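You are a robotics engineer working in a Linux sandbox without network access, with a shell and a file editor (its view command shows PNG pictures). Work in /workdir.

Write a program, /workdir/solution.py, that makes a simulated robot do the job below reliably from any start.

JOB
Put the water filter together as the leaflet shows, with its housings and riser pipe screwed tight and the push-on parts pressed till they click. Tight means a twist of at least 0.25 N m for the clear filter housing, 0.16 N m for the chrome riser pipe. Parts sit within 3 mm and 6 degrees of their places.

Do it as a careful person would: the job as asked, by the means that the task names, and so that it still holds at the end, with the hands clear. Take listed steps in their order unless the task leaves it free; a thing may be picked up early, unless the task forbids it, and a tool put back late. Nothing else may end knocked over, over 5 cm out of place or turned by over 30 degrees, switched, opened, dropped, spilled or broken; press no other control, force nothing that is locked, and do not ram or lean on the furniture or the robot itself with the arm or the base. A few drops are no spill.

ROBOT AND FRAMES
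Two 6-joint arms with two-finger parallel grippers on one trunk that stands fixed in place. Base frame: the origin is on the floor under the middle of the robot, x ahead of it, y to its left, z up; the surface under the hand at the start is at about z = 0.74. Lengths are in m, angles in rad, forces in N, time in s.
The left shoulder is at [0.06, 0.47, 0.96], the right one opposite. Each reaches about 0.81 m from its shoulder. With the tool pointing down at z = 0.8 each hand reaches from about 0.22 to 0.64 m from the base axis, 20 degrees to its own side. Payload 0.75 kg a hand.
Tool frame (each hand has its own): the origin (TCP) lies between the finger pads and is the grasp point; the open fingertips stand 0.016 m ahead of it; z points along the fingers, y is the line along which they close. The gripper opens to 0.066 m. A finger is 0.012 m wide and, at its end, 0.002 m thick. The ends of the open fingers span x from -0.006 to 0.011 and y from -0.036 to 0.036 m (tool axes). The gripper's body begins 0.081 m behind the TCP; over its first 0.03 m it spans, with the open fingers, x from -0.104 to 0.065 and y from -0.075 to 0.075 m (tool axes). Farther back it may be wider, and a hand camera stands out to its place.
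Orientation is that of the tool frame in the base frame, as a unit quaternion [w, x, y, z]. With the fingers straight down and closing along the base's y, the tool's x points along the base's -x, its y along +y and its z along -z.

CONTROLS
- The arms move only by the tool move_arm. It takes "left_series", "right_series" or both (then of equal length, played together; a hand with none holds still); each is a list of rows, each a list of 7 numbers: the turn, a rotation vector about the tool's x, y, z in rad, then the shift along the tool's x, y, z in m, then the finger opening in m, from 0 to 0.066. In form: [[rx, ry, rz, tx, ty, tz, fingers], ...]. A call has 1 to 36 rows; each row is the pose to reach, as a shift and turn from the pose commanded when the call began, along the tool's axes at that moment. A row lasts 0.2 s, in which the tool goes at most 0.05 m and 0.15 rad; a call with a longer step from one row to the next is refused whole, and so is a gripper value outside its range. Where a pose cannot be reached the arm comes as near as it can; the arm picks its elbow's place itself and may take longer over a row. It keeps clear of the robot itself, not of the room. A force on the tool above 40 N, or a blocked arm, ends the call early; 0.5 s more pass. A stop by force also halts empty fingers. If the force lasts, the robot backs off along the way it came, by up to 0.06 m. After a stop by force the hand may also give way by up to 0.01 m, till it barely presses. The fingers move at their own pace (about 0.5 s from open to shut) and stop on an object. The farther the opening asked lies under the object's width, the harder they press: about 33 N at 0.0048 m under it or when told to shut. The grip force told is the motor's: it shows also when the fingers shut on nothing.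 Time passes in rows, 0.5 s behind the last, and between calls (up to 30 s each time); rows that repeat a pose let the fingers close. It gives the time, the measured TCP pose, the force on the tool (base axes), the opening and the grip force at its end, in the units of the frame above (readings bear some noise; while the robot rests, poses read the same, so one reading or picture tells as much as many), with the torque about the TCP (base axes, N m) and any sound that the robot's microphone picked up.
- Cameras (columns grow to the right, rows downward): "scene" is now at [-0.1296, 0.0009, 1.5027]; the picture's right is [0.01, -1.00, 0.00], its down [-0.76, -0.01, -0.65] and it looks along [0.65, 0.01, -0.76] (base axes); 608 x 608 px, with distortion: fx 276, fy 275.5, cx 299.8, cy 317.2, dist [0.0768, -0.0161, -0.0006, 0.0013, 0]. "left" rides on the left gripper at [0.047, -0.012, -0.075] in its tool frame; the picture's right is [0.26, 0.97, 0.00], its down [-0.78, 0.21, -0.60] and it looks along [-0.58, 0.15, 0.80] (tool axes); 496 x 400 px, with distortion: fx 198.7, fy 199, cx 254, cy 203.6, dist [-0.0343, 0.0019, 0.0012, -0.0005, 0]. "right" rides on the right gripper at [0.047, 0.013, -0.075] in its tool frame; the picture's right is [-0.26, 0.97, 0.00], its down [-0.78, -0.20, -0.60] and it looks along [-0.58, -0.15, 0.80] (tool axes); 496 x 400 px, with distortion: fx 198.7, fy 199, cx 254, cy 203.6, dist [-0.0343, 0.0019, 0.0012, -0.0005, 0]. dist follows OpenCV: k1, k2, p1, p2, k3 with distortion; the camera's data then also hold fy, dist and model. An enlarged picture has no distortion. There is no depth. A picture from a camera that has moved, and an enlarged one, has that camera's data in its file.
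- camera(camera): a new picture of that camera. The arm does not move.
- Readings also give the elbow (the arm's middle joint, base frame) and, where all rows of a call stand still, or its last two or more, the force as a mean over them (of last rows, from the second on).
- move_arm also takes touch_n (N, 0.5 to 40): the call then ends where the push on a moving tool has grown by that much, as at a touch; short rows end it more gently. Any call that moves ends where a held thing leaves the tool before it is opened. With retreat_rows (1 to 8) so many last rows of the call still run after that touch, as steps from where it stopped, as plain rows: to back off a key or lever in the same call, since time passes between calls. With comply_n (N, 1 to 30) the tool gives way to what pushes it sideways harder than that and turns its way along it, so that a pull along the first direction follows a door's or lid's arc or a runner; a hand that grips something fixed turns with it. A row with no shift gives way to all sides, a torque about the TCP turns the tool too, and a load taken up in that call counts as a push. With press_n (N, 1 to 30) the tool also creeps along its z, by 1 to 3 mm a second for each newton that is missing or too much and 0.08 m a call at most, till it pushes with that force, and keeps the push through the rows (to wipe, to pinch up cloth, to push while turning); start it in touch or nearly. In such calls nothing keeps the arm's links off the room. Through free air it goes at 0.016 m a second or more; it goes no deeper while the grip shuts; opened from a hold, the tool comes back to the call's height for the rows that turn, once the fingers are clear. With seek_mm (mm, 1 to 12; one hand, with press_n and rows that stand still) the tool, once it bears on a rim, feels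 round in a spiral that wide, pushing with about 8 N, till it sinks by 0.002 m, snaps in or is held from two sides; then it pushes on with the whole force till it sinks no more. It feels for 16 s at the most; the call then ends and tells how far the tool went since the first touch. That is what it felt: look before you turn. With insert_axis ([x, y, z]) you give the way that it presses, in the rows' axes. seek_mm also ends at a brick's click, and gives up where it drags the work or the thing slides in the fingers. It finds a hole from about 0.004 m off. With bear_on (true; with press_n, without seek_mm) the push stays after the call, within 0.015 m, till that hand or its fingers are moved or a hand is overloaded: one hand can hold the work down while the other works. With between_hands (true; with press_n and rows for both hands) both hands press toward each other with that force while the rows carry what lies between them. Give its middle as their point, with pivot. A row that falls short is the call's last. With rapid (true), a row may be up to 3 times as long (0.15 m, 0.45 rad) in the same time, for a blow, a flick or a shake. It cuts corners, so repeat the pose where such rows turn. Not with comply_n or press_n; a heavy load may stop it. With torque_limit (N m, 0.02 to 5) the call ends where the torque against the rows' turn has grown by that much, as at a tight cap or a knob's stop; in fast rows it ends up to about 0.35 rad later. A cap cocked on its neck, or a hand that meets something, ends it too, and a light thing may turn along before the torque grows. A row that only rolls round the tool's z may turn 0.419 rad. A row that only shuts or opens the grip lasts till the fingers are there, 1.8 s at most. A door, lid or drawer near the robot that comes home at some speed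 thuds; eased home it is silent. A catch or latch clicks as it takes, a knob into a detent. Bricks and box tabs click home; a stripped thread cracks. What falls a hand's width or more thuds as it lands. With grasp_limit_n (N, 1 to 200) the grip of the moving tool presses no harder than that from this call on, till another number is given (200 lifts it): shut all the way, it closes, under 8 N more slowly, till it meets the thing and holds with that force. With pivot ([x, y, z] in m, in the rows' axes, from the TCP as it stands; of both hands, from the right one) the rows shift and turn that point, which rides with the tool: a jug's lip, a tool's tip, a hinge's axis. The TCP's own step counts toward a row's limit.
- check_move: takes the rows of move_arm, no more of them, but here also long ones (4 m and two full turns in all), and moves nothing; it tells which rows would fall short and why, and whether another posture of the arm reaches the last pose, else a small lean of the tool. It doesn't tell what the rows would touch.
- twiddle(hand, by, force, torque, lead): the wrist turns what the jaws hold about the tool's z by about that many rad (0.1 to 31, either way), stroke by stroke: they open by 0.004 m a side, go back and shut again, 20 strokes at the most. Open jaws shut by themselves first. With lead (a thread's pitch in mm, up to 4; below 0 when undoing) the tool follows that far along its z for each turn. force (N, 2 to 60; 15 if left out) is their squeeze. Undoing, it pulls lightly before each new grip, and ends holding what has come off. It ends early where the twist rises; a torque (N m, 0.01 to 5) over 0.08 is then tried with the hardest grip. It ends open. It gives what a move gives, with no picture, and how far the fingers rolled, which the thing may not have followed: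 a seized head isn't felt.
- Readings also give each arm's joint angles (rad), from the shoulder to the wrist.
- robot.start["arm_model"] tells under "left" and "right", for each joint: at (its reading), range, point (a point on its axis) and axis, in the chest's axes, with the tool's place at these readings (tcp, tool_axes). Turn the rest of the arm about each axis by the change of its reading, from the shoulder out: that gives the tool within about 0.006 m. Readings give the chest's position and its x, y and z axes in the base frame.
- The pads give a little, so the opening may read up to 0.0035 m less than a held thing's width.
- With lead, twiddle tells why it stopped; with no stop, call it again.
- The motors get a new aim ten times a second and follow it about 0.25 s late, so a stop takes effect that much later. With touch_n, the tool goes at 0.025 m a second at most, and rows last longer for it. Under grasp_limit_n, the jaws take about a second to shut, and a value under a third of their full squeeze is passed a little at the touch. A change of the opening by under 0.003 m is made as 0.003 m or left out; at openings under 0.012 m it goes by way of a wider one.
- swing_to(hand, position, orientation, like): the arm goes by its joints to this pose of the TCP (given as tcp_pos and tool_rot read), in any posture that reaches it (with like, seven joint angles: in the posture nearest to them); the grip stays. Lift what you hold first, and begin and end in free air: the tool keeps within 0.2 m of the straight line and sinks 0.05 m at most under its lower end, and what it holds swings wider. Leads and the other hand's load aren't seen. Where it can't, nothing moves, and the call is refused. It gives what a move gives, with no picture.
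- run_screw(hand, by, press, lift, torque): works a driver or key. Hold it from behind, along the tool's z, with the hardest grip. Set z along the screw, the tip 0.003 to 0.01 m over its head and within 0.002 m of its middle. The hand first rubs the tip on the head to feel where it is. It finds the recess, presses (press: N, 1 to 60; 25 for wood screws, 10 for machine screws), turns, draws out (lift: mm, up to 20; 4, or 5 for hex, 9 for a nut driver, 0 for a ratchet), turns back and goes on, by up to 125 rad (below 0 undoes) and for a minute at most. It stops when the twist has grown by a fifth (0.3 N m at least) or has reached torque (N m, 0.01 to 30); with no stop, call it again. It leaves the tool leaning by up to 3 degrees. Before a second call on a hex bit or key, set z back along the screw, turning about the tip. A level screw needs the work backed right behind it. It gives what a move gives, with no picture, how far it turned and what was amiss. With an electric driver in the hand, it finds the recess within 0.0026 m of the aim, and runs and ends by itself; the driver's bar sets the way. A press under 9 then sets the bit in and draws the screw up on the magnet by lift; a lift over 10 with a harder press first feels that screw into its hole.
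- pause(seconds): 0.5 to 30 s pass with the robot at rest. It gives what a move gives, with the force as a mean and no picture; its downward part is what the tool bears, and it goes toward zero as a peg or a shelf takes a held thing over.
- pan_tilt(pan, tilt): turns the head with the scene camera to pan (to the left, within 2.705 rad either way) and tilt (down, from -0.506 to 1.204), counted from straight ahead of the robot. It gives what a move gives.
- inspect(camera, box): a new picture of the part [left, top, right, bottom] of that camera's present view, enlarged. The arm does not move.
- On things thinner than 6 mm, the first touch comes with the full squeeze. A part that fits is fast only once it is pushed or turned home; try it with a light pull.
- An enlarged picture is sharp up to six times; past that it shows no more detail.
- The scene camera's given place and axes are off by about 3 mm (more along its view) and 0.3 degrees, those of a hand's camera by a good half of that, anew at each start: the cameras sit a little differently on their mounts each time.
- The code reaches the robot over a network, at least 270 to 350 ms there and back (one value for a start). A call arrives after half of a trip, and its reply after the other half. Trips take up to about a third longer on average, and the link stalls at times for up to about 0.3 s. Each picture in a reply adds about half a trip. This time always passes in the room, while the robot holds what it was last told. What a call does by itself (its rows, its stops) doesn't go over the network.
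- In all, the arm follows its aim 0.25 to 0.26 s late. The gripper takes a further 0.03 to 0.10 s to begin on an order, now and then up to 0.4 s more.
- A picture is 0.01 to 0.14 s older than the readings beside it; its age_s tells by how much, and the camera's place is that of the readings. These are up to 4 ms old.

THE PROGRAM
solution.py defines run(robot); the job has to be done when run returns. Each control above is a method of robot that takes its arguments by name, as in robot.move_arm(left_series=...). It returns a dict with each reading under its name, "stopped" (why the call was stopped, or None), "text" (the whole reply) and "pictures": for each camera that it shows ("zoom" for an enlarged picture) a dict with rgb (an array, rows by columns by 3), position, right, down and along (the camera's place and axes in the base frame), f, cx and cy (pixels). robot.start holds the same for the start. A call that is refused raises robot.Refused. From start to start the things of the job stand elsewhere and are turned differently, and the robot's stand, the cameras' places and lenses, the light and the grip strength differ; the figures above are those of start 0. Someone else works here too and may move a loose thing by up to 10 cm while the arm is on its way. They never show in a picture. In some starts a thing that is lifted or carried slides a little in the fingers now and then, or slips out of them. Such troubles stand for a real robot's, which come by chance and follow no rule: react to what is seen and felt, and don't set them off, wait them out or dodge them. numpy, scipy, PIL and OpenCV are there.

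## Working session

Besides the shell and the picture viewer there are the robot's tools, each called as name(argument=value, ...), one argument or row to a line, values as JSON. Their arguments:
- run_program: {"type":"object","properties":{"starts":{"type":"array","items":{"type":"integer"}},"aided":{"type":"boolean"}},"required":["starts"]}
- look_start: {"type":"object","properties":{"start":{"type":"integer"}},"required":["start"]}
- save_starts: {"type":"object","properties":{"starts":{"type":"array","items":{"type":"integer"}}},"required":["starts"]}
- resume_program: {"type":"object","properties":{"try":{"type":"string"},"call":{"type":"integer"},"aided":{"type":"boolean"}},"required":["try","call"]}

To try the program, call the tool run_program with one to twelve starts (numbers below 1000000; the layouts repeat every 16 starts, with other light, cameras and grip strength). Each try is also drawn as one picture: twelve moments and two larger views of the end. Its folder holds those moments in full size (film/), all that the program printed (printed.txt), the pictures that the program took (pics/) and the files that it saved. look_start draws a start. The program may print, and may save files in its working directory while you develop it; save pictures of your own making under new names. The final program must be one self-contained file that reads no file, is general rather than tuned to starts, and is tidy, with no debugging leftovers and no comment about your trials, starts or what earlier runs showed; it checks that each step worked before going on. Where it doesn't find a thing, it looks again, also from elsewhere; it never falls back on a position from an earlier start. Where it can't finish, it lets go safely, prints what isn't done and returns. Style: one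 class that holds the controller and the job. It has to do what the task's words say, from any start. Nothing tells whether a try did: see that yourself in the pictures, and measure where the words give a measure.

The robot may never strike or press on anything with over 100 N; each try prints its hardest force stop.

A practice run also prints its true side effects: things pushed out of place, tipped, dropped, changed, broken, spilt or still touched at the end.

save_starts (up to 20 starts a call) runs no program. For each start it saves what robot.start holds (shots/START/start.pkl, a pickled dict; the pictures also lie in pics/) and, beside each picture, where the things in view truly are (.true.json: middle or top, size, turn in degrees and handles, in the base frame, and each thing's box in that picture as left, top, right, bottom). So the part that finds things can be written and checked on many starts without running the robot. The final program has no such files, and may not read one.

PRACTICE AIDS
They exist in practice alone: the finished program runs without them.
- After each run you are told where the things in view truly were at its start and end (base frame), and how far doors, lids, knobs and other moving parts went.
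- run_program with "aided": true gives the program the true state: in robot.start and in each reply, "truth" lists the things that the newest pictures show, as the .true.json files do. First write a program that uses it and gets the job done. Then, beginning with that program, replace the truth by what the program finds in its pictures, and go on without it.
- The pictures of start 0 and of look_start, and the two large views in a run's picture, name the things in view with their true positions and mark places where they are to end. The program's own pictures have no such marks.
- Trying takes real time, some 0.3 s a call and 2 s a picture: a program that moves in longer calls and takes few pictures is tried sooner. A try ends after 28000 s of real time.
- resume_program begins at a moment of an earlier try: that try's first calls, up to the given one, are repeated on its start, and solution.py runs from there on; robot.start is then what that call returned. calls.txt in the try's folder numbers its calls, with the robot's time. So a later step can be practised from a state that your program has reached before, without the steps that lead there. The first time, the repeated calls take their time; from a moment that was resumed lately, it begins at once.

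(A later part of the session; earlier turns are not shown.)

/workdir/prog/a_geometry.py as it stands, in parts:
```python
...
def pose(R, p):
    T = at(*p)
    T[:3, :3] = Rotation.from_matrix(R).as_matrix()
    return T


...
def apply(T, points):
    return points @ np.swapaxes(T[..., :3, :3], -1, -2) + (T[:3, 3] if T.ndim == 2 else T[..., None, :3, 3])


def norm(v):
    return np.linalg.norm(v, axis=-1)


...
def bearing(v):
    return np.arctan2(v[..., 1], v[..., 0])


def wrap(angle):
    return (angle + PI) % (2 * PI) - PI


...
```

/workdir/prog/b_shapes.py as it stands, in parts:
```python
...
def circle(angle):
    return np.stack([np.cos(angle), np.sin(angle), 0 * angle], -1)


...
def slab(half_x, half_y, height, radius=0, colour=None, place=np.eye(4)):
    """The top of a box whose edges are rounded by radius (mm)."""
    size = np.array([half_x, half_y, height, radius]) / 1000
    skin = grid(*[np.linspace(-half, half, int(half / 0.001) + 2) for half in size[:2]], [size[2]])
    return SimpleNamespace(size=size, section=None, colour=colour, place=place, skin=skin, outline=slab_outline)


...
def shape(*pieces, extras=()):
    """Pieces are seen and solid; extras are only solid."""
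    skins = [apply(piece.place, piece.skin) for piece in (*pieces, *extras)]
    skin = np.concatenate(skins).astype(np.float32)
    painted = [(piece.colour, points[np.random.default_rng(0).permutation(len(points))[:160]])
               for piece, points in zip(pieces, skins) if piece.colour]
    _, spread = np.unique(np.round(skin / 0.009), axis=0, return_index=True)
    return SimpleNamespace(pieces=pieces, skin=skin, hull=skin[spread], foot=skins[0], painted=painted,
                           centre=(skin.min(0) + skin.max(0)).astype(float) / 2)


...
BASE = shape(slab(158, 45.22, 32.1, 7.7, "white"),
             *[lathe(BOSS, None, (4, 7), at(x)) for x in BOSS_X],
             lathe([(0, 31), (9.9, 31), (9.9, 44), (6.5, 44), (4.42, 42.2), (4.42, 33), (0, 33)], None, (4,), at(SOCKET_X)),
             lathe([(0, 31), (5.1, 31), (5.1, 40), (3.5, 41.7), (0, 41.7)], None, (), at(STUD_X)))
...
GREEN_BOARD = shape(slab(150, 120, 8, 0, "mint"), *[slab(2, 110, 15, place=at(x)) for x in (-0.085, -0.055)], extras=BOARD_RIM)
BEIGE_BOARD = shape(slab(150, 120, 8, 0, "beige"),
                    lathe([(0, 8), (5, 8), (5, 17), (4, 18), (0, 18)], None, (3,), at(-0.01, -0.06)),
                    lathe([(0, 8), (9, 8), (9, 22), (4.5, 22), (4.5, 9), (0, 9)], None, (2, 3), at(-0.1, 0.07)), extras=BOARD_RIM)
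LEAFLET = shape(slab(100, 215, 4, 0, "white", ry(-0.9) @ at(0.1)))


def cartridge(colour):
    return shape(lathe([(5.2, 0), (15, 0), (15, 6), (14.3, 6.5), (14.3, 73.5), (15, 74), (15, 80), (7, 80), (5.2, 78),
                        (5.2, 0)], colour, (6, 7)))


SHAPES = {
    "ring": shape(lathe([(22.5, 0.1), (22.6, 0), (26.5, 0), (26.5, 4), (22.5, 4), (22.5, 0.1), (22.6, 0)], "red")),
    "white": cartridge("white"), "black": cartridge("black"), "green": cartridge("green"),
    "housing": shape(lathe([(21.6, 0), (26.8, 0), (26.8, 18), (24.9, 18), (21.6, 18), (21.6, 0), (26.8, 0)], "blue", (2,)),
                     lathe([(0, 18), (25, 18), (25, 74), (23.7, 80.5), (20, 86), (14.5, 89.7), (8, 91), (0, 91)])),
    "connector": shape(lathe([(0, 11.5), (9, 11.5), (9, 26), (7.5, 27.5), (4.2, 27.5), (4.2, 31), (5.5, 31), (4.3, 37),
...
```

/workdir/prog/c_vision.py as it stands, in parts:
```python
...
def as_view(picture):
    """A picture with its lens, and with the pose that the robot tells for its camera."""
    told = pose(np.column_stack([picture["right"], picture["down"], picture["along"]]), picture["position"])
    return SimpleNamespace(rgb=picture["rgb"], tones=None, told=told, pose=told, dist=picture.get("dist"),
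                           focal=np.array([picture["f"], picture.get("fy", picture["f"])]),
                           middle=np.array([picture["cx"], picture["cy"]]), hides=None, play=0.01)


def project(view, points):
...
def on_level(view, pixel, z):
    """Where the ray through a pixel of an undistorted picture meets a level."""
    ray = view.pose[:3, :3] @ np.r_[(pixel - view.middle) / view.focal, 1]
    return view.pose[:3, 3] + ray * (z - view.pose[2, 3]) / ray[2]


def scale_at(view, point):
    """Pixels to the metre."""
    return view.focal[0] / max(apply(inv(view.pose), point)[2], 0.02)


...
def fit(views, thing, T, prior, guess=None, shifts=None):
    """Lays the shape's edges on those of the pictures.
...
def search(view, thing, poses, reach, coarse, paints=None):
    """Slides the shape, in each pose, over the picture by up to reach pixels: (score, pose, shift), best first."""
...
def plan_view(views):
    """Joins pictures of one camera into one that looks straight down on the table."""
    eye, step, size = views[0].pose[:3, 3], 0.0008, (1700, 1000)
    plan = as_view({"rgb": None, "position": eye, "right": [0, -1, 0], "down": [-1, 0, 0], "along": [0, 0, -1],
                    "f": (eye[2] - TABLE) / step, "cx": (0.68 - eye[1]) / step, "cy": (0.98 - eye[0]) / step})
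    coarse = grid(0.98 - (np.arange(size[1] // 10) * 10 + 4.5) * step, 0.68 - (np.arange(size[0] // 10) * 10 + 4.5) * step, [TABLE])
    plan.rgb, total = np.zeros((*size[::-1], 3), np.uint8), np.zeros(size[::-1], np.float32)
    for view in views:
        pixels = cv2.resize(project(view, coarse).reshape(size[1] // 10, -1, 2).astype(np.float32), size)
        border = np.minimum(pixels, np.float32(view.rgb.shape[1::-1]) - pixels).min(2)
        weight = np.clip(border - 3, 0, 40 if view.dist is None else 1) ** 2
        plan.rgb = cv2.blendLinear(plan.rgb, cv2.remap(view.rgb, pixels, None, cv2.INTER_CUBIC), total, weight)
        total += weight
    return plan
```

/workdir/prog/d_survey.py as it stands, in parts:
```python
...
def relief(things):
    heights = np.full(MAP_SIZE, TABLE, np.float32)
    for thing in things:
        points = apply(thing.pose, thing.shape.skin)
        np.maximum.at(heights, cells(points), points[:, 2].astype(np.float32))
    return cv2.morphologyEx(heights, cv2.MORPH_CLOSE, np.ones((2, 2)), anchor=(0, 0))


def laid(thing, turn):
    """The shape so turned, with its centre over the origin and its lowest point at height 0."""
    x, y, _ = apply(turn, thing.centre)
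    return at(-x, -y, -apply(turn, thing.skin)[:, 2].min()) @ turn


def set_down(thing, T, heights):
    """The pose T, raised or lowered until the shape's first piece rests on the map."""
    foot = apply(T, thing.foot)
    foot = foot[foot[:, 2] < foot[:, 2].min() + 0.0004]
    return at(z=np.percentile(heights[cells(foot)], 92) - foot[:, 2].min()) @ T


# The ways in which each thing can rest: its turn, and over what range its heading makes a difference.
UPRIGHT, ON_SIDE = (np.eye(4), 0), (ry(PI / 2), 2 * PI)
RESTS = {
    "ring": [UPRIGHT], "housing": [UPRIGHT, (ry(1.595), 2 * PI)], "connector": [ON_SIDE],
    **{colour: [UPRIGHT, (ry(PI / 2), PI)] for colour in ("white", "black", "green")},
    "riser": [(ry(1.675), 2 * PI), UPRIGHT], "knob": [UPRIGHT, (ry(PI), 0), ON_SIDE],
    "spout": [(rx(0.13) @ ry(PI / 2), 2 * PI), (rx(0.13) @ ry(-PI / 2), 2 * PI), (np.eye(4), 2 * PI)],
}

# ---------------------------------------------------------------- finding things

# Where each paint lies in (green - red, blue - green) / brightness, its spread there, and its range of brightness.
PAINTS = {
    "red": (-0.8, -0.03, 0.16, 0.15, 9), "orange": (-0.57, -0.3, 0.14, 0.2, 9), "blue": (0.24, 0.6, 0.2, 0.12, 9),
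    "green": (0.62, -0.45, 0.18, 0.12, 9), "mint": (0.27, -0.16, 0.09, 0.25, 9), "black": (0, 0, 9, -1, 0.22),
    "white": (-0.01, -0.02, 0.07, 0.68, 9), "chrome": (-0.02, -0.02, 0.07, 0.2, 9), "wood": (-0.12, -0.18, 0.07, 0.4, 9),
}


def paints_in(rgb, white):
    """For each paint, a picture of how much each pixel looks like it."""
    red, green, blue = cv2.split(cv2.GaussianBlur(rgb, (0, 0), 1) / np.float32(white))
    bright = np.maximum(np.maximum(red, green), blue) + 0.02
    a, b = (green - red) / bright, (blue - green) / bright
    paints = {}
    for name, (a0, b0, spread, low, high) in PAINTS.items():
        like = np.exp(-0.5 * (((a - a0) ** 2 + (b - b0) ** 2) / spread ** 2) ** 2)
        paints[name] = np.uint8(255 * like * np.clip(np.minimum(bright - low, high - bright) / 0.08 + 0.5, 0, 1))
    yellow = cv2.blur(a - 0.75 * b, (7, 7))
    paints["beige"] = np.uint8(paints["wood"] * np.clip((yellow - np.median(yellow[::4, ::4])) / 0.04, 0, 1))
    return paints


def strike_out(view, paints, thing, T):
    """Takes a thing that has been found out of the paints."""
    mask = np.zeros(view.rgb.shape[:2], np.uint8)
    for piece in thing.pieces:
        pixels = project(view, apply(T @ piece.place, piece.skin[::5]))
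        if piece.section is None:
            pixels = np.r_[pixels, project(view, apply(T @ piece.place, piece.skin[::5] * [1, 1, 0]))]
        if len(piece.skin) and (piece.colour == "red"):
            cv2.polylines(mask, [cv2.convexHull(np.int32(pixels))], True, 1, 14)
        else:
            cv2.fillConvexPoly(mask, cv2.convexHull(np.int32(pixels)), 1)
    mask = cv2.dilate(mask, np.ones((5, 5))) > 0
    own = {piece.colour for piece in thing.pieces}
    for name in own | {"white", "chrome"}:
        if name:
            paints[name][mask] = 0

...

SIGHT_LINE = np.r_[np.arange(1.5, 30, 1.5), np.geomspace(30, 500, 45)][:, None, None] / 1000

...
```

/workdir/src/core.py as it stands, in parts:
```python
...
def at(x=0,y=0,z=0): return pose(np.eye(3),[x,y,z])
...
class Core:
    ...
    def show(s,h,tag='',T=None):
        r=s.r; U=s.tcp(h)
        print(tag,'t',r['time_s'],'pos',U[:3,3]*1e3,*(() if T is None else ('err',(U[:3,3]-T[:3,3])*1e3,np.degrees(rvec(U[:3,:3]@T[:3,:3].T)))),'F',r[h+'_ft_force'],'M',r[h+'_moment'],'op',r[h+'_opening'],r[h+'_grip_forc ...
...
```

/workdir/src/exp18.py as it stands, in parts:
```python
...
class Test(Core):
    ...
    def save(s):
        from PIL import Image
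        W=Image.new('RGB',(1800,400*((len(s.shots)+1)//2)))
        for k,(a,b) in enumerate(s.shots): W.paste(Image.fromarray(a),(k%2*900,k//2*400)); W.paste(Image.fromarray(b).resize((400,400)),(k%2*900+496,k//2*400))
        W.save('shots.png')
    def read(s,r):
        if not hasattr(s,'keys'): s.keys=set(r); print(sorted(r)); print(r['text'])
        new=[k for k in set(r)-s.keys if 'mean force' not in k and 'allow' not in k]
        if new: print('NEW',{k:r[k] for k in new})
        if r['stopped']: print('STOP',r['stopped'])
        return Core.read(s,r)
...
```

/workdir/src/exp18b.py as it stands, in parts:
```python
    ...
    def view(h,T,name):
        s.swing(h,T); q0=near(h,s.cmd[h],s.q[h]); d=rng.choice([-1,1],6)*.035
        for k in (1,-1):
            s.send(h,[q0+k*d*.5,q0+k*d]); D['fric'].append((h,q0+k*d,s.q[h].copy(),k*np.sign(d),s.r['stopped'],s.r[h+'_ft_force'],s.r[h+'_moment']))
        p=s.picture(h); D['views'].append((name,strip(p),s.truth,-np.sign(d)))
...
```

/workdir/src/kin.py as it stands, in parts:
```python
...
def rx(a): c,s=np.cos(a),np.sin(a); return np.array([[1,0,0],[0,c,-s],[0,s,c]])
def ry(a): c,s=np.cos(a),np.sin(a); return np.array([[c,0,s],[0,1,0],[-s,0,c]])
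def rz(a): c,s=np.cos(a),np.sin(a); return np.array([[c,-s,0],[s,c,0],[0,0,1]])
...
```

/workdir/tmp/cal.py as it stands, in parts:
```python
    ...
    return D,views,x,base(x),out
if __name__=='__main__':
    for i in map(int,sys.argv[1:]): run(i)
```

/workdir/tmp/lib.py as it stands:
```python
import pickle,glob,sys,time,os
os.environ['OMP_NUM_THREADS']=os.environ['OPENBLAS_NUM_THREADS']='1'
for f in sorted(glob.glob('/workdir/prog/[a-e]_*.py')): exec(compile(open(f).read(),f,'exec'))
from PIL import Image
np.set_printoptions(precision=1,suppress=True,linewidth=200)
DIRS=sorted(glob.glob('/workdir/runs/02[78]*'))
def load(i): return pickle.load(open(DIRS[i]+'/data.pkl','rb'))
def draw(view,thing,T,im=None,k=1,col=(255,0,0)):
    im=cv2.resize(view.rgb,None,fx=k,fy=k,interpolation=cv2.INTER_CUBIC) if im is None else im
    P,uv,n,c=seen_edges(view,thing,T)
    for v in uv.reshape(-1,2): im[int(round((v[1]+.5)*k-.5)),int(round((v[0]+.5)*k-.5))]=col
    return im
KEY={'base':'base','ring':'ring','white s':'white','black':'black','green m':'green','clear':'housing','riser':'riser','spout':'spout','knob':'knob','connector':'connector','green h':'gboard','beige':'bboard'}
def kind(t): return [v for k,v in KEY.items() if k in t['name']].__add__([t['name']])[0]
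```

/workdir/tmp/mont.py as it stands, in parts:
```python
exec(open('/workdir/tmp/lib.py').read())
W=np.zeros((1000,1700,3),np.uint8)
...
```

View /workdir/tmp/m.png

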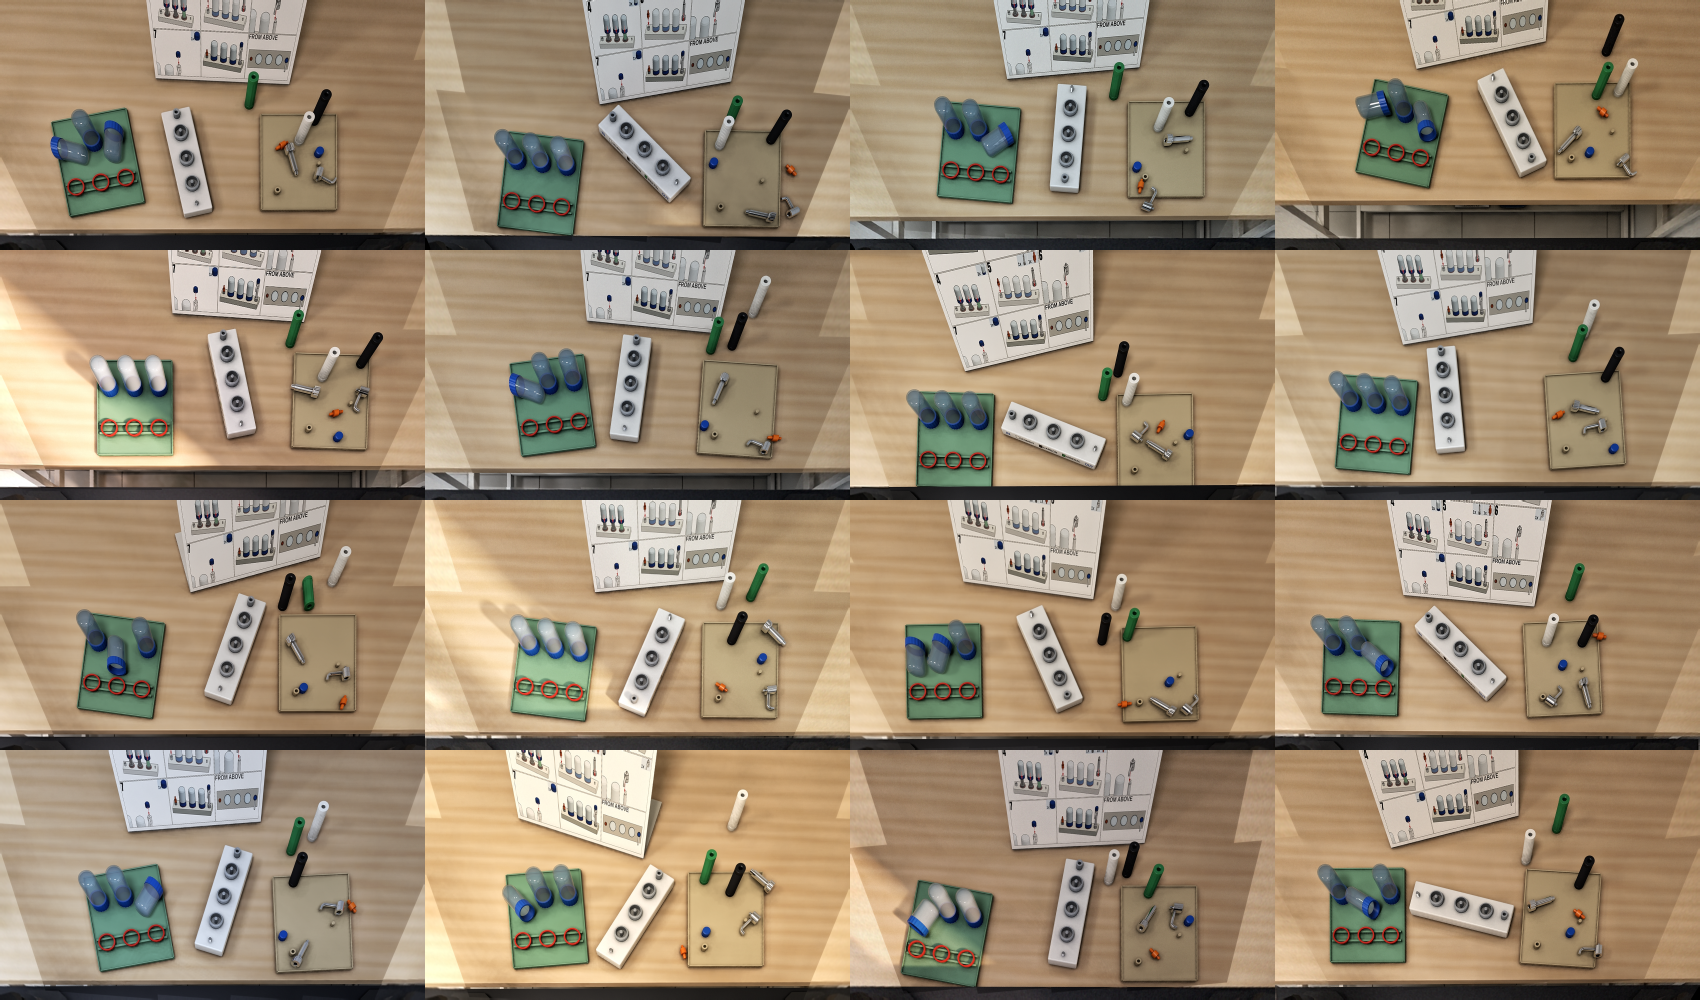

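```bash
cd /workdir && python - <<'E'
import re
s=open('prog/b_shapes.py').read()
s=s.replace('LEAFLET = shape(slab(100, 215, 4, 0, "white", ry(-0.9) @ at(0.1)))','LEAFLET = shape(slab(141, 210, 2, 0, "white", ry(-1.22) @ at(0.141)))')
open('prog/b_shapes.py','w').write(s)
s=open('prog/d_survey.py').read()
a=s.index('# ---------------------------------------------------------------- finding things'); b=s.index('SIGHT_LINE')
s=s[:a]+'''# ---------------------------------------------------------------- finding things

# Where each paint lies in (green - red, blue - green) / brightness, its spread there, and its range of brightness.
PAINTS = {
    "red": (-0.8, -0.03, 0.16, 0.15, 9), "orange": (-0.57, -0.3, 0.14, 0.2, 9), "blue": (0.24, 0.6, 0.2, 0.12, 9),
    "green": (0.62, -0.45, 0.18, 0.12, 9), "mint": (0.24, -0.17, 0.14, 0.25, 9), "black": (0, 0, 9, -1, 0.22),
    "white": (-0.01, -0.02, 0.07, 0.68, 9), "chrome": (-0.02, -0.02, 0.07, 0.2, 9), "wood": (-0.12, -0.18, 0.07, 0.4, 9),
}


def white_in(rgb):
    """The colour that white has in a picture of the table."""
    pixels = rgb[::4, ::4].reshape(-1, 3) + 1.0
    pixels = pixels[(pixels.max(1) < 245) & (pixels.min(1) >= np.median(pixels.min(1)))]
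    pale = pixels[:, 2] ** 2 / pixels[:, 0]
    return np.median(pixels[pale >= np.percentile(pale, 88)], 0)


def paints_in(rgb, white):
    """For each paint, a picture of how much each pixel looks like it."""
    smooth = cv2.GaussianBlur(rgb, (0, 0), 1)
    red, green, blue = cv2.split(smooth / np.float32(white))
    bright = np.maximum(np.maximum(red, green), blue) + 0.02
    a, b = (green - red) / bright, (blue - green) / bright
    paints = {}
    for name, (a0, b0, spread, low, high) in PAINTS.items():
        like = np.exp(-0.5 * (((a - a0) ** 2 + (b - b0) ** 2) / spread ** 2) ** 2)
        paints[name] = np.uint8(255 * like * np.clip(np.minimum(bright - low, high - bright) / 0.08 + 0.5, 0, 1))
    yellow = cv2.blur(a - 0.75 * b, (7, 7))
    paints["beige"] = np.uint8(paints["wood"] * np.clip((yellow - np.median(yellow[::4, ::4])) / 0.04, 0, 1))
    glare = cv2.morphologyEx(np.uint8(smooth[..., 0] > 248), cv2.MORPH_OPEN, np.ones((55, 55))) > 0
    paints["wood"][glare], paints["white"][glare], paints["chrome"][glare] = 255, 0, 0
    return paints


def strike_out(view, paints, thing, T):
    """Takes a thing that has been found out of the paints that it could show."""
    mask = np.zeros(view.rgb.shape[:2], np.uint8)
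    for piece in thing.pieces:
        points = piece.skin if piece.section is not None else np.r_[piece.skin, piece.skin * [1, 1, 0]]
        cv2.fillConvexPoly(mask, cv2.convexHull(np.int32(project(view, apply(T @ piece.place, points)))), 1)
    mask = cv2.dilate(mask, np.ones((5, 5))) > 0
    for name, paint in paints.items():
        if thing is LEAFLET or name in ("white", "chrome", *dict(thing.painted)):
            paint[mask] = 0


def patches(view, paints, thing, count):
    """The middles of the largest patches of a shape's paint."""
    radius = thing.radius * scale_at(view, on_level(view, np.array(view.rgb.shape[1::-1]) / 2, TABLE))
    mass = cv2.resize(paints[thing.painted[0][0]], None, fx=0.25, fy=0.25, interpolation=cv2.INTER_AREA)
    mass = cv2.GaussianBlur(mass / np.float32(255), (0, 0), radius / 8)
    seeds, first = [], mass.max()
    while len(seeds) < count and mass.max() > max(0.3 * first, 0.04):
        cell = cv2.minMaxLoc(mass)[3]
        seeds.append(np.array(cell) * 4 + 1.5)
        cv2.circle(mass, cell, int(radius / 4) + 1, 0, -1)
    return seeds


def resting_prior(shift, height, lean, turn=0.15):
    return np.diag([lean, lean, turn, shift, shift, height]) ** 2


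def slid(view, thing, T, shift):
    """The pose T, moved at its height so that the shape shifts by so many pixels."""
    centre = apply(T, thing.centre)
    return at(*(on_level(view, project(view, centre) + shift, centre[2]) - centre)) @ T


def best_fit(view, paints, thing, poses, prior, coarse):
    """Of these first guesses, the one that comes to match the picture best: (score, pose)."""
    results = [fit([view], thing, T, prior) for T in poses]
    scores = [result.quality + sum(match[0] for match in search(view, thing, [result.pose], 0, coarse, paints))
              for result in results]
    return (max(scores), results[np.argmax(scores)].pose) if results else (0.0, None)


def locate_large(view, paints, thing, span):
    """The best place in a plan view for a shape that stands on the table, turned by up to span: (score, pose)."""
    found, guesses = [], []
    for y in (-0.4, 0, 0.4):
        poses = at(0.55, y, TABLE) @ rz(np.arange(-span, span, 0.08))
        found += search(view, thing, poses, 300, 6, paints)[:3]
    for _, T, shift in sorted(found, key=lambda match: -match[0])[:4]:
        T = slid(view, thing, T, shift)
        for _, U, shift in search(view, thing, T @ rz(np.arange(-3, 4) * 0.02), 30, 2, paints)[:1]:
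            guesses.append(slid(view, thing, U, shift))
    return best_fit(view, paints, thing, guesses, resting_prior(0.008, 0.001, 0.003), 2)


def locate(view, paints, kind, seeds, heights):
    """The best resting place for a part whose paint shows near one of the seeds: (score, pose)."""
    thing, best = SHAPES[kind], (0.0, None)
    painted = np.concatenate([points for _, points in thing.painted]).mean(0)
    for seed, (rank, (turn, span)) in product(seeds, enumerate(RESTS[kind])):
        scale, poses = scale_at(view, on_level(view, seed, TABLE + 0.02)), []
        coarse = max(2, scale * 0.001)
        for heading in np.arange(0, span + 1e-6, min(0.011 / thing.radius, 0.26)):
            T = at(z=TABLE) @ rz(heading) @ laid(thing, turn)
            for _ in range(2):
                middle = apply(T, painted)
                T = set_down(thing, at(*(on_level(view, seed, middle[2]) - middle)) @ T, heights)
            poses.append(T)
        guesses = [set_down(thing, slid(view, thing, T, shift), heights)
                   for _, T, shift in search(view, thing, poses, 0.8 * thing.radius * scale, coarse, paints)[:3]]
        score, T = best_fit(view, paints, thing, guesses, resting_prior(0.005, 0.003, 0.05), coarse)
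        best = max(best, (score * (0.9 if rank else 1), T), key=lambda match: match[0])
    return best


'''+s[b:]
open('prog/d_survey.py','w').write(s)
s=open('prog/b_shapes.py').read()
s=s.replace('''    return SimpleNamespace(pieces=pieces, skin=skin, hull=skin[spread], foot=skins[0], painted=painted,
                           centre=(skin.min(0) + skin.max(0)).astype(float) / 2)''','''    centre = (skin.min(0) + skin.max(0)).astype(float) / 2
    return SimpleNamespace(pieces=pieces, skin=skin, hull=skin[spread], foot=skins[0], painted=painted,
                           centre=centre, radius=norm(skin - centre).max())''')
open('prog/b_shapes.py','w').write(s)
E
cat > tmp/sv.py <<'E'
exec(open('/workdir/tmp/lib.py').read())
ORDER=[('ring',3),('housing',3),('knob',1),('connector',1),('green',1),('black',1),('white',1),('riser',1),('spout',1)]
def survey(V):
    white=white_in(V.rgb)
    paints=paints_in(V.rgb,white); things=[]; H=relief([])
    front=np.nonzero(paints['wood'].mean(1)>80)[0].max(); cols=np.nonzero(paints['wood'].mean(0)>80)[0]
    for p in paints.values(): p[front:]=p[:,:cols[0]]=p[:,cols[-1]:]=0
    for k,sh,span in (('leaflet',LEAFLET,.6),('base',BASE,PI),('gboard',GREEN_BOARD,.6),('bboard',BEIGE_BOARD,.6)):
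        t0=time.time(); sc,T=locate_large(V,paints,sh,span); things.append(SimpleNamespace(kind=k,shape=sh,pose=T,score=sc,dt=time.time()-t0))
        if 'board' not in k: strike_out(V,paints,sh,T)
    H=relief(things)
    for k,n in ORDER:
        for j in range(n):
            t0=time.time(); sc,T=locate(V,paints,k,patches(V,paints,SHAPES[k],3 if k in('riser','spout','white') else 2),H)
            if T is None: print('none',k); continue
            things.append(SimpleNamespace(kind=k,shape=SHAPES[k],pose=T,score=sc,dt=time.time()-t0)); strike_out(V,paints,SHAPES[k],T)
    return things,paints,white
if __name__=='__main__':
  for i in map(int,sys.argv[1:]):
    D=load(i); V=plan_view([as_view(p) for p in [D['scene']]+D['tiles']]); things,paints,white=survey(V); im=V.rgb.copy()
    TR=[t for t in D['truth']]; TR+=list({t['name']:t for v in D['views'] for t in v[2] if t['name'] not in [a['name'] for a in TR]}.values())
    out=[]; e0=None
    for t in things:
        draw(V,t.shape,t.pose,im,col=(255,0,255)); c=apply(t.pose,t.shape.centre); L=[a for a in TR if kind(a)==t.kind]
        if not L: out.append('%s %.1f'%(t.kind[:2],t.score)); continue
        a=min(L,key=lambda a:norm(a['centre']-c)); e=(c-a['centre'])*1e3
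        if t.kind=='base': e0=e*[1,1,0]; e=e*0
        elif e0 is not None: e=e-e0
        if t.kind in ('base','gboard','bboard'): ang=np.degrees(wrap(bearing(t.pose[:3,0])-np.radians(a['yaw']+(90 if 'board' in t.kind else 0))))
        else: ang=np.degrees(np.arccos(t.pose[2,2]))-a['tilt']
        out.append('%s %.1f'%(t.kind[:3],t.score)+('(%d,%d,%d;%d)'%(*np.round(e),round(ang)) if norm(e[:2])>9 or abs(e[2])>4 or abs(ang)>7 else ''))
    print(i,white,' '.join(out),'%.0fs'%sum(t.dt for t in things)); Image.fromarray(im).save(f'tmp/sv{i}.png'); pickle.dump([(t.kind,t.pose) for t in things],open(f'tmp/sv{i}.pkl','wb'))
E
(python tmp/sv.py 0 1 2 3 4 5 6 7 > tmp/o1 & python tmp/sv.py 8 9 10 11 12 13 14 15 > tmp/o2; wait); cat tmp/o1 tmp/o2
```

```text
0 [205. 195. 188.] le 1.4 bas 1.7 gbo 1.3 bbo 1.7 rin 1.1(9,6,-1;0) rin 1.8 rin 1.1(7,9,-1;0) hou 1.5 hou 1.3 hou 1.2 kno 2.0 con 1.5 gre 1.5 bla 1.6 whi 1.4 ris 1.1 spo 1.0 10s
1 [187. 190. 193.] le 1.7 bas 1.7 gbo 1.4 bbo 1.8 rin 2.0 rin 2.1 rin 2.0 hou 1.5 hou 1.6 hou 1.5 kno 2.1 con 1.6 gre 1.3 bla 1.7 whi 1.4 ris 1.0 spo 0.9 10s
2 [197. 203. 204.] le 1.4 bas 1.9 gbo 1.5(-1,1,5;0) bbo 1.8 rin 1.9 rin 1.9 rin 1.8 hou 1.6 hou 1.3 hou 1.3 kno 2.1 con 1.6 gre 1.7 bla 1.8 whi 1.6 ris 1.3 spo 1.1(1,-6,-5;1) 8s
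3 [208. 197. 182.] le 1.2 bas 1.7 gbo 1.3 bbo 1.7 rin 1.9 rin 1.9 rin 1.9 hou 1.5 hou 1.4 hou 1.2(4,2,-5;1) kno 1.9 con 1.5 gre 1.7 bla 1.8 whi 1.4 ris 1.4 spo 1.1 8s
4 [223. 214. 210.] le 1.2 bas 1.8 gbo 1.3(-100,-1,5;0) bbo 1.7 rin 2.1(5,1,-7;0) rin 2.1(6,1,-7;0) rin 2.0(5,2,-6;0) hou 1.6 hou 1.6 hou 1.6 kno 2.0 con 1.6 gre 1.5 bla 1.8 whi 1.6 ris 1.5 spo 1.1 9s
5 [200. 200. 200.] le 1.2 bas 1.7 gbo 1.3(-4,-4,6;0) bbo 1.6 rin 1.9 rin 1.9 rin 1.8 hou 1.3 hou 1.6 hou 1.3 kno 1.8 con 1.4 gre 0.7(-24,8,-1;0) bla 1.8 whi 1.5(-8,6,-1;0) ris 1.2 spo 1.0(-4,4,8;-89) 9s
6 [219. 214. 207.] le 1.8 bas 1.8 gbo 1.5 bbo 1.6 rin 1.9 rin 1.1 rin 1.1 hou 1.5 hou 1.5 hou 1.4 kno 1.9 con 1.7 gre 1.8 bla 1.8 whi 1.7 ris 1.4 spo 1.0 9s
7 [209. 207. 203.] le 1.5 bas 1.7 gbo 1.4(-3,-5,6;0) bbo 1.8 rin 1.9 rin 1.9 rin 1.8 hou 1.5 hou 1.5 hou 1.4 kno 1.9 con 1.6 gre 1.8 bla 1.8 whi 1.3 ris 0.6(-217,932,-8;0) spo 0.6(-148,1014,-8;0) 9s
8 [201. 194. 189.] le 1.3 bas 1.7 gbo 1.5 bbo 1.9 rin 2.0 rin 1.9 rin 2.0 hou 1.5 hou 1.5 hou 1.4 kno 1.9 con 1.7 gre 1.5 bla 1.8 whi 1.6(9,-5,1;1) ris 1.3 spo 0.9(419,492,-8;0) 10s
9 [231. 227. 220.] le 1.6 bas 1.8 gbo 1.4 bbo 1.8 rin 2.1 rin 1.1 rin 2.1 hou 1.5 hou 1.6 hou 1.5 kno 2.0 con 1.5 gre 1.8 bla 1.9 whi 1.5 ris 1.4 spo 1.1 9s
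10 [221. 211. 199.] le 2.0 bas 1.7 gbo 1.4 bbo 1.7 rin 1.8(2,-1,-4;1) rin 1.8 rin 1.8 hou 1.3 hou 1.4 hou 1.3 kno 1.8 con 1.6 gre 1.8 bla 1.7 whi 1.5 ris 1.3 spo 1.1 9s
11 [220. 211. 202.] le 1.9 bas 1.8 gbo 1.5 bbo 1.6 rin 1.9 rin 1.9 rin 1.9 hou 1.6 hou 1.4 hou 0.9 kno 1.9 con 1.4 gre 1.8 bla 1.9 whi 1.7 ris 1.1 spo 0.9 9s
12 [208. 214. 225.] le 1.5 bas 1.8 gbo 1.3(-3,1,7;0) bbo 1.8 rin 2.0 rin 2.0 rin 2.0 hou 1.6 hou 1.5 hou 1.4(-5,1,4;3) kno 2.0 con 1.6 gre 1.8 bla 1.8 whi 1.6 ris 0.8(-78,962,-8;0) spo 0.5(-203,1041,-8;0) 9s
13 [213. 200. 178.] le 1.6 bas 1.5 gbo 1.4 bbo 1.7 rin 1.9(2,0,-4;1) rin 1.1 rin 1.8(2,0,-5;2) hou 1.6 hou 1.5 hou 1.5 kno 1.9 con 1.6 gre 1.8 bla 1.8 whi 1.6 ris 1.3(7,-2,-9;5) spo 1.2 9s
14 [192. 184. 180.] le 1.8 bas 1.7 gbo 1.3 bbo 1.8 rin 2.1 rin 2.1 rin 2.1 hou 1.4 hou 1.5 hou 1.4 kno 1.9 con 1.5 gre 1.8 bla 1.7 whi 1.6 ris 1.1 spo 0.9 9s
15 [214. 200. 187.] le 1.6 bas 1.7 gbo 1.4(-6,-1,4;0) bbo 1.8 rin 1.8 rin 1.9 rin 1.8 hou 1.5 hou 1.5 hou 1.1 kno 1.9 con 1.4 gre 1.8 bla 1.8 whi 1.6 ris 1.4 spo 1.0(-1,0,9;-89) 9s
```

```bash
cd /workdir && python - <<'E'
from PIL import Image
W=Image.new('RGB',(1700,1000))
for k,i in enumerate((7,8,5,4)): W.paste(Image.open(f'tmp/sv{i}.png').resize((850,500),Image.LANCZOS),(k%2*850,k//2*500))
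W.save('tmp/m.png')
E
```

```text
(no output)
```

View /workdir/tmp/m.png

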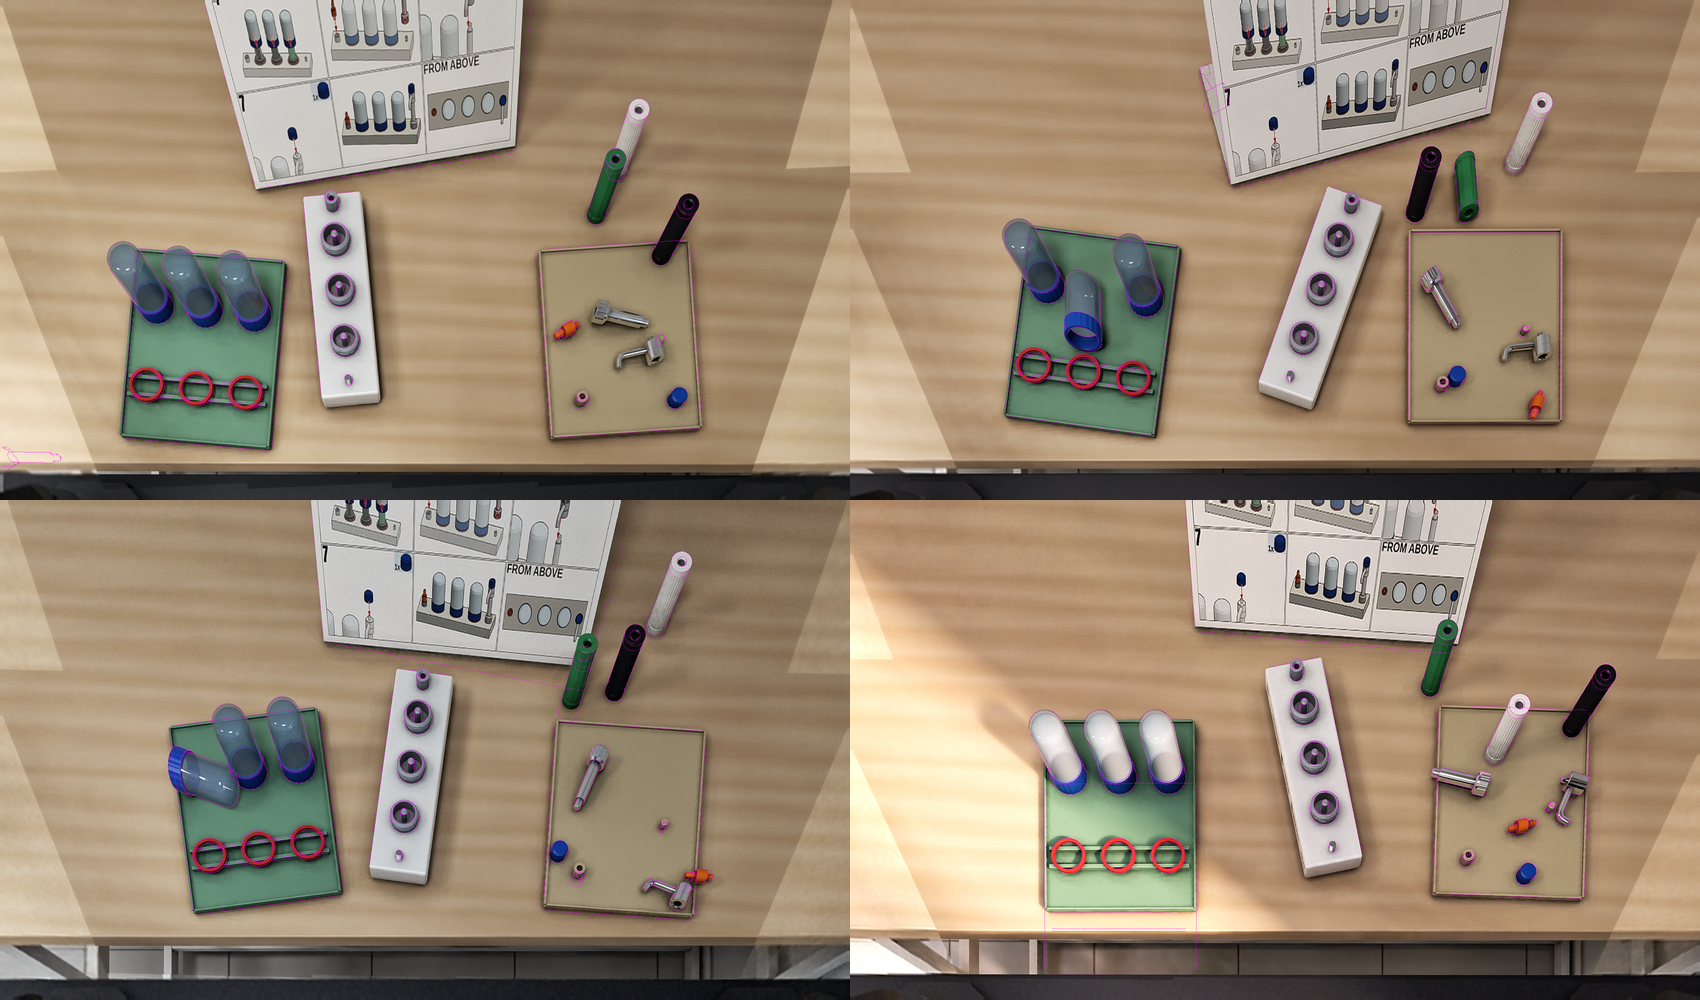

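```bash
cd /workdir && python - <<'E'
s=open('prog/d_survey.py').read()
a=s.index('# The ways in which'); b=s.index('# ---------------------------------------------------------------- finding things')
s=s[:a]+'''# The ways in which each part can rest: its turn, over what range its heading matters, and how likely it is.
UPRIGHT = (np.eye(4), 0, 1)
RESTS = {
    "ring": [UPRIGHT], "housing": [UPRIGHT, (ry(1.595), 2 * PI, 1)], "connector": [(ry(PI / 2), 2 * PI, 1)],
    **{colour: [UPRIGHT, (ry(PI / 2), PI, 1)] for colour in ("white", "black", "green")},
    "riser": [UPRIGHT, (ry(1.675), 2 * PI, 1)], "knob": [UPRIGHT, (ry(PI), 0, 0.85), (ry(PI / 2), 2 * PI, 0.9)],
    "spout": [(np.eye(4), 2 * PI, 0.8), (rx(0.13) @ ry(PI / 2), 2 * PI, 1), (rx(0.13) @ ry(-PI / 2), 2 * PI, 1)],
}


'''+s[b:]
s=s.replace('for seed, (rank, (turn, span)) in product(seeds, enumerate(RESTS[kind])):','for seed, (turn, span, likely) in product(seeds, RESTS[kind]):')
s=s.replace('score * (0.9 if rank else 1)','score * likely').replace('0.8 * thing.radius * scale','1.15 * thing.radius * scale')
s=s.replace('''    glare = cv2''','''    busy = cv2.blur(abs(bright - cv2.blur(bright, (9, 9))), (9, 9))
    paints["chrome"] = np.uint8(paints["chrome"] * np.clip(busy / 0.03 - 0.3, 0, 1))
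    glare = cv2''')
s=s.replace('''    paints["wood"][glare], paints["white"][glare], paints["chrome"][glare] = 255, 0, 0''','''    paints["wood"][glare], paints["white"][glare] = 255, 0''')
s=s.replace('''    for piece in thing.pieces:
        points = piece.skin if piece.section is not None else np.r_[piece.skin, piece.skin * [1, 1, 0]]
        cv2.fillConvexPoly(mask, cv2.convexHull(np.int32(project(view, apply(T @ piece.place, points)))), 1)
''','''    points = thing.hull if thing.radius < 0.1 else np.r_[thing.hull, thing.hull * [1, 1, 0]]
    cv2.fillConvexPoly(mask, cv2.convexHull(np.int32(project(view, apply(T, points)))), 1)
''').replace('np.ones((5, 5))) > 0','np.ones((9, 9))) > 0')
open('prog/d_survey.py','w').write(s)
s=open('prog/c_vision.py').read()
s=s.replace('''        plan.rgb = cv2.blendLinear(plan.rgb, cv2.remap(view.rgb, pixels, None, cv2.INTER_CUBIC), total, weight)
''','''        part, shared = cv2.remap(view.rgb, pixels, None, cv2.INTER_CUBIC), (total * weight)[::8, ::8] > 0
        gain = np.median((plan.rgb[::8, ::8][shared] + 1.0) / (part[::8, ::8][shared] + 1.0)) if shared.any() else 1
        plan.rgb = cv2.blendLinear(plan.rgb, cv2.convertScaleAbs(part, alpha=gain), total, weight)
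''')
open('prog/c_vision.py','w').write(s)
s=open('prog/b_shapes.py').read()
s=s.replace('ry(-1.22) @ at(0.141)))','ry(-1.22) @ at(0.141)),\n                extras=[slab(141, 210, 2, place=at(0.193) @ ry(1.22) @ at(-0.141))])')
open('prog/b_shapes.py','w').write(s)
s=open('tmp/sv.py').read()
s=s.replace("""; cols=np.nonzero(paints['wood'].mean(0)>80)[0]
    for p in paints.values(): p[front:]=p[:,:cols[0]]=p[:,cols[-1]:]=0""","""-22
    V.rgb=V.rgb[:front]; paints={k:p[:front] for k,p in paints.items()}""").replace("[D['scene']]+D['tiles']","D['tiles']+[D['scene']]")
open('tmp/sv.py','w').write(s)
E
cat > tmp/leaf.py <<'E'
exec(open('/workdir/tmp/lib.py').read())
Vs=[]
for i in (0,3,4,5,8,10,13):
    D=load(i); V=plan_view([as_view(p) for p in D['tiles']+[D['scene']]]); Vs.append((V,dict(pickle.load(open(f'tmp/sv{i}.pkl','rb')))['leaflet'],{'white':paints_in(V.rgb,white_in(V.rgb))['white']}))
for sl in (1.1,1.16,1.22,1.28):
  for w in (206,210,214):
    S=shape(slab(141,w,2,0,'white',ry(-sl)@at(.141))); q=[]
    for V,T,P in Vs:
        g=[slid(V,S,U,sh) for _,U,sh in search(V,S,T@rz(np.arange(-6,7)*.015),40,2,P)[:2]]
        q.append(max(fit([V],S,U,resting_prior(.008,.001,.003)).quality for U in g))
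    print(sl,w,np.round(q,2).tolist(),round(np.mean(q),2))
E
python tmp/leaf.py
```

```text
1.1 206 [0.6, 0.23, 0.7, 0.6, 0.69, 0.67, 0.61] 0.59
1.1 210 [0.59, 0.28, 0.73, 0.33, 0.7, 0.68, 0.62] 0.56
1.1 214 [0.65, 0.17, 0.61, 0.58, 0.66, 0.51, 0.59] 0.54
1.16 206 [0.58, 0.22, 0.64, 0.6, 0.59, 0.65, 0.54] 0.54
1.16 210 [0.53, 0.24, 0.64, 0.56, 0.67, 0.66, 0.54] 0.55
1.16 214 [0.54, 0.2, 0.57, 0.54, 0.61, 0.64, 0.52] 0.52
1.22 206 [0.58, 0.2, 0.53, 0.57, 0.58, 0.65, 0.54] 0.52
1.22 210 [0.54, 0.2, 0.59, 0.52, 0.53, 0.64, 0.51] 0.5
1.22 214 [0.5, 0.21, 0.54, 0.25, 0.59, 0.64, 0.51] 0.46
1.28 206 [0.55, 0.19, 0.57, 0.55, 0.59, 0.65, 0.51] 0.52
1.28 210 [0.52, 0.24, 0.56, 0.26, 0.58, 0.64, 0.5] 0.47
1.28 214 [0.49, 0.17, 0.52, 0.51, 0.57, 0.64, 0.5] 0.49
```

```bash
cd /workdir && sed -i 's/for sl in (1.1,1.16,1.22,1.28)/for sl in (.94,1.0,1.047,1.1)/; s/for w in (206,210,214)/for w in (206,210)/; s/slab(141,w,2/slab(155,w,2/; s/at(.141)/at(.155)/' tmp/leaf.py && python tmp/leaf.py
```

```text
0.94 206 [0.55, 0.24, 0.62, 0.64, 0.62, 0.69, 0.56] 0.56
0.94 210 [0.62, 0.18, 0.57, 0.65, 0.69, 0.68, 0.54] 0.56
1.0 206 [0.59, 0.26, 0.71, 0.62, 0.66, 0.72, 0.65] 0.6
1.0 210 [0.68, 0.2, 0.61, 0.69, 0.72, 0.72, 0.64] 0.61
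1.047 206 [0.63, 0.22, 0.74, 0.35, 0.66, 0.75, 0.76] 0.59
1.047 210 [0.74, 0.22, 0.77, 0.63, 0.8, 0.78, 0.79] 0.68
1.1 206 [0.59, 0.24, 0.71, 0.6, 0.63, 0.27, 0.62] 0.52
1.1 210 [0.59, 0.25, 0.73, 0.59, 0.71, 0.68, 0.62] 0.6
```

```bash
cd /workdir && python - <<'E'
s=open('prog/b_shapes.py').read()
a=s.index('LEAFLET ='); b=s.index('def cartridge')
s=s[:a]+'LEAFLET = shape(slab(153, 210, 2, 0, "white", ry(-PI / 3) @ at(0.153)), extras=[slab(97, 210, 3, place=at(0.097))])\n\n\n'+s[b:]
open('prog/b_shapes.py','w').write(s)
E
(python tmp/sv.py 0 1 2 3 4 5 6 7 > tmp/o1 & python tmp/sv.py 8 9 10 11 12 13 14 15 > tmp/o2; wait); cat tmp/o1 tmp/o2 | sed 's/\[.*\]//'
```

```text
0  le 1.5 bas 1.7 gbo 1.3 bbo 1.7 rin 1.1(9,6,-1;0) rin 1.8 rin 1.4 hou 1.5 hou 1.5 hou 1.4 kno 2.0 con 1.5 gre 1.5 bla 1.6 whi 1.4 ris 1.1(520,454,-9;0) spo 0.9(72,100,-1;0) 22s
1  le 2.1 bas 1.7 gbo 1.4 bbo 1.8 rin 2.0 rin 2.0 rin 2.1 hou 1.6 hou 1.5 hou 1.5 kno 2.1 con 1.6 gre 1.3 bla 1.7 whi 1.4 ris 1.1 spo 1.0 21s
2  le 1.7 bas 1.9 gbo 1.5(-1,1,5;0) bbo 1.8 rin 1.8 rin 1.9 rin 2.0 hou 1.6 hou 1.5 hou 1.3 kno 2.1 con 1.6 gre 1.6 bla 1.8 whi 1.6 ris 1.2 spo 1.2(5,-8,-5;0) 21s
3  le 1.0 bas 1.7 gbo 1.3 bbo 1.6 rin 1.9 rin 1.9 rin 1.9 hou 1.6 hou 1.4(4,2,-5;1) hou 1.4 kno 1.9 con 1.5 gre 1.7 bla 1.8 whi 1.4 ris 1.4 spo 1.1 18s
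4  le 1.6 bas 1.8 gbo 1.4(-2,0,4;0) bbo 1.7 rin 2.1 rin 2.0 rin 2.0 hou 1.6 hou 1.6 hou 1.6 kno 2.0 con 1.6 gre 1.5 bla 1.8 whi 1.6 ris 1.4 spo 1.2 14s
5  le 1.4 bas 1.7 gbo 1.3(-4,-4,6;0) bbo 1.6 rin 1.9 rin 1.9 rin 1.8 hou 1.4 hou 1.6 hou 1.2 kno 1.8 con 1.4 gre 1.4 bla 1.8 whi 1.5(-8,6,-1;0) ris 1.0 spo 1.1 14s
6  le 2.2 bas 1.8 gbo 1.5 bbo 1.8 rin 1.8 rin 1.8 rin 1.8 hou 1.5 hou 1.5 hou 1.4 kno 1.9 con 1.6 gre 1.9 bla 1.8 whi 1.7 ris 1.4 spo 1.1 19s
7  le 1.7 bas 1.7 gbo 1.4(-3,-5,6;0) bbo 1.8 rin 1.9 rin 1.9 rin 1.8 hou 1.5 hou 1.5 hou 1.4 kno 1.9 con 1.6 gre 1.8 bla 1.8 whi 1.4 ris 1.1 spo 1.1 16s
8  le 1.8 bas 1.7 gbo 1.5 bbo 1.9 rin 2.0 rin 2.0 rin 2.0 hou 1.7 hou 1.5 hou 1.4 kno 1.9 con 1.7 gre 1.7 bla 1.8 whi 1.6(9,-5,1;1) ris 1.3 spo 1.2 22s
9  le 1.8 bas 1.8 gbo 1.4 bbo 1.8 rin 2.1 rin 1.1 rin 2.1 hou 1.5 hou 1.6 hou 1.5 kno 2.0 con 1.5 gre 1.8 bla 1.9 whi 1.5 ris 1.3 spo 1.2 18s
10  le 2.2 bas 1.7 gbo 1.4 bbo 1.7 rin 1.8(2,-1,-4;1) rin 1.8 rin 1.7 hou 1.5 hou 1.5 hou 1.5 kno 1.8 con 1.6 gre 1.8 bla 1.8(23,-4,-25;93) whi 1.5 ris 1.3 spo 1.2 20s
11  le 2.3 bas 1.8 gbo 1.5 bbo 1.6 rin 1.9 rin 1.9 rin 1.9 hou 1.7 hou 1.4 hou 0.9 kno 2.0 con 1.4 gre 1.8 bla 1.9 whi 1.7 ris 1.0 spo 1.0 18s
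12  le 1.5 bas 1.7 gbo 1.3(-3,1,7;0) bbo 1.8 rin 2.0 rin 2.0 rin 2.0 hou 1.6 hou 1.5 hou 1.5 kno 2.0 con 1.5 gre 1.8 bla 1.8 whi 1.6 ris 1.1(-22,11,31;-93) spo 1.1 15s
13  le 1.7 bas 1.3 gbo 1.4 bbo 1.7 rin 1.9(1,-1,-4;2) rin 1.9 rin 1.9(1,-1,-5;1) hou 1.8 hou 1.5 hou 1.5 kno 1.9 con 1.6 gre 1.8 bla 1.8 whi 1.1(-453,884,-25;89) ris 1.2(7,-2,-9;5) spo 1.2 19s
14  le 1.7 bas 1.7 gbo 1.3 bbo 1.7(-2,-1,5;0) rin 2.1 rin 2.1 rin 1.1 hou 1.5 hou 1.5 hou 1.4 kno 1.9 con 1.5 gre 1.8 bla 1.7 whi 1.6 ris 1.1 spo 1.0 18s
15  le 1.7 bas 1.7 gbo 1.4(-6,-1,4;0) bbo 1.8 rin 1.8 rin 1.9 rin 1.8 hou 1.7 hou 1.5 hou 1.1 kno 1.9 con 1.4 gre 1.8 bla 1.8 whi 1.6 ris 1.3 spo 1.1 15s
```

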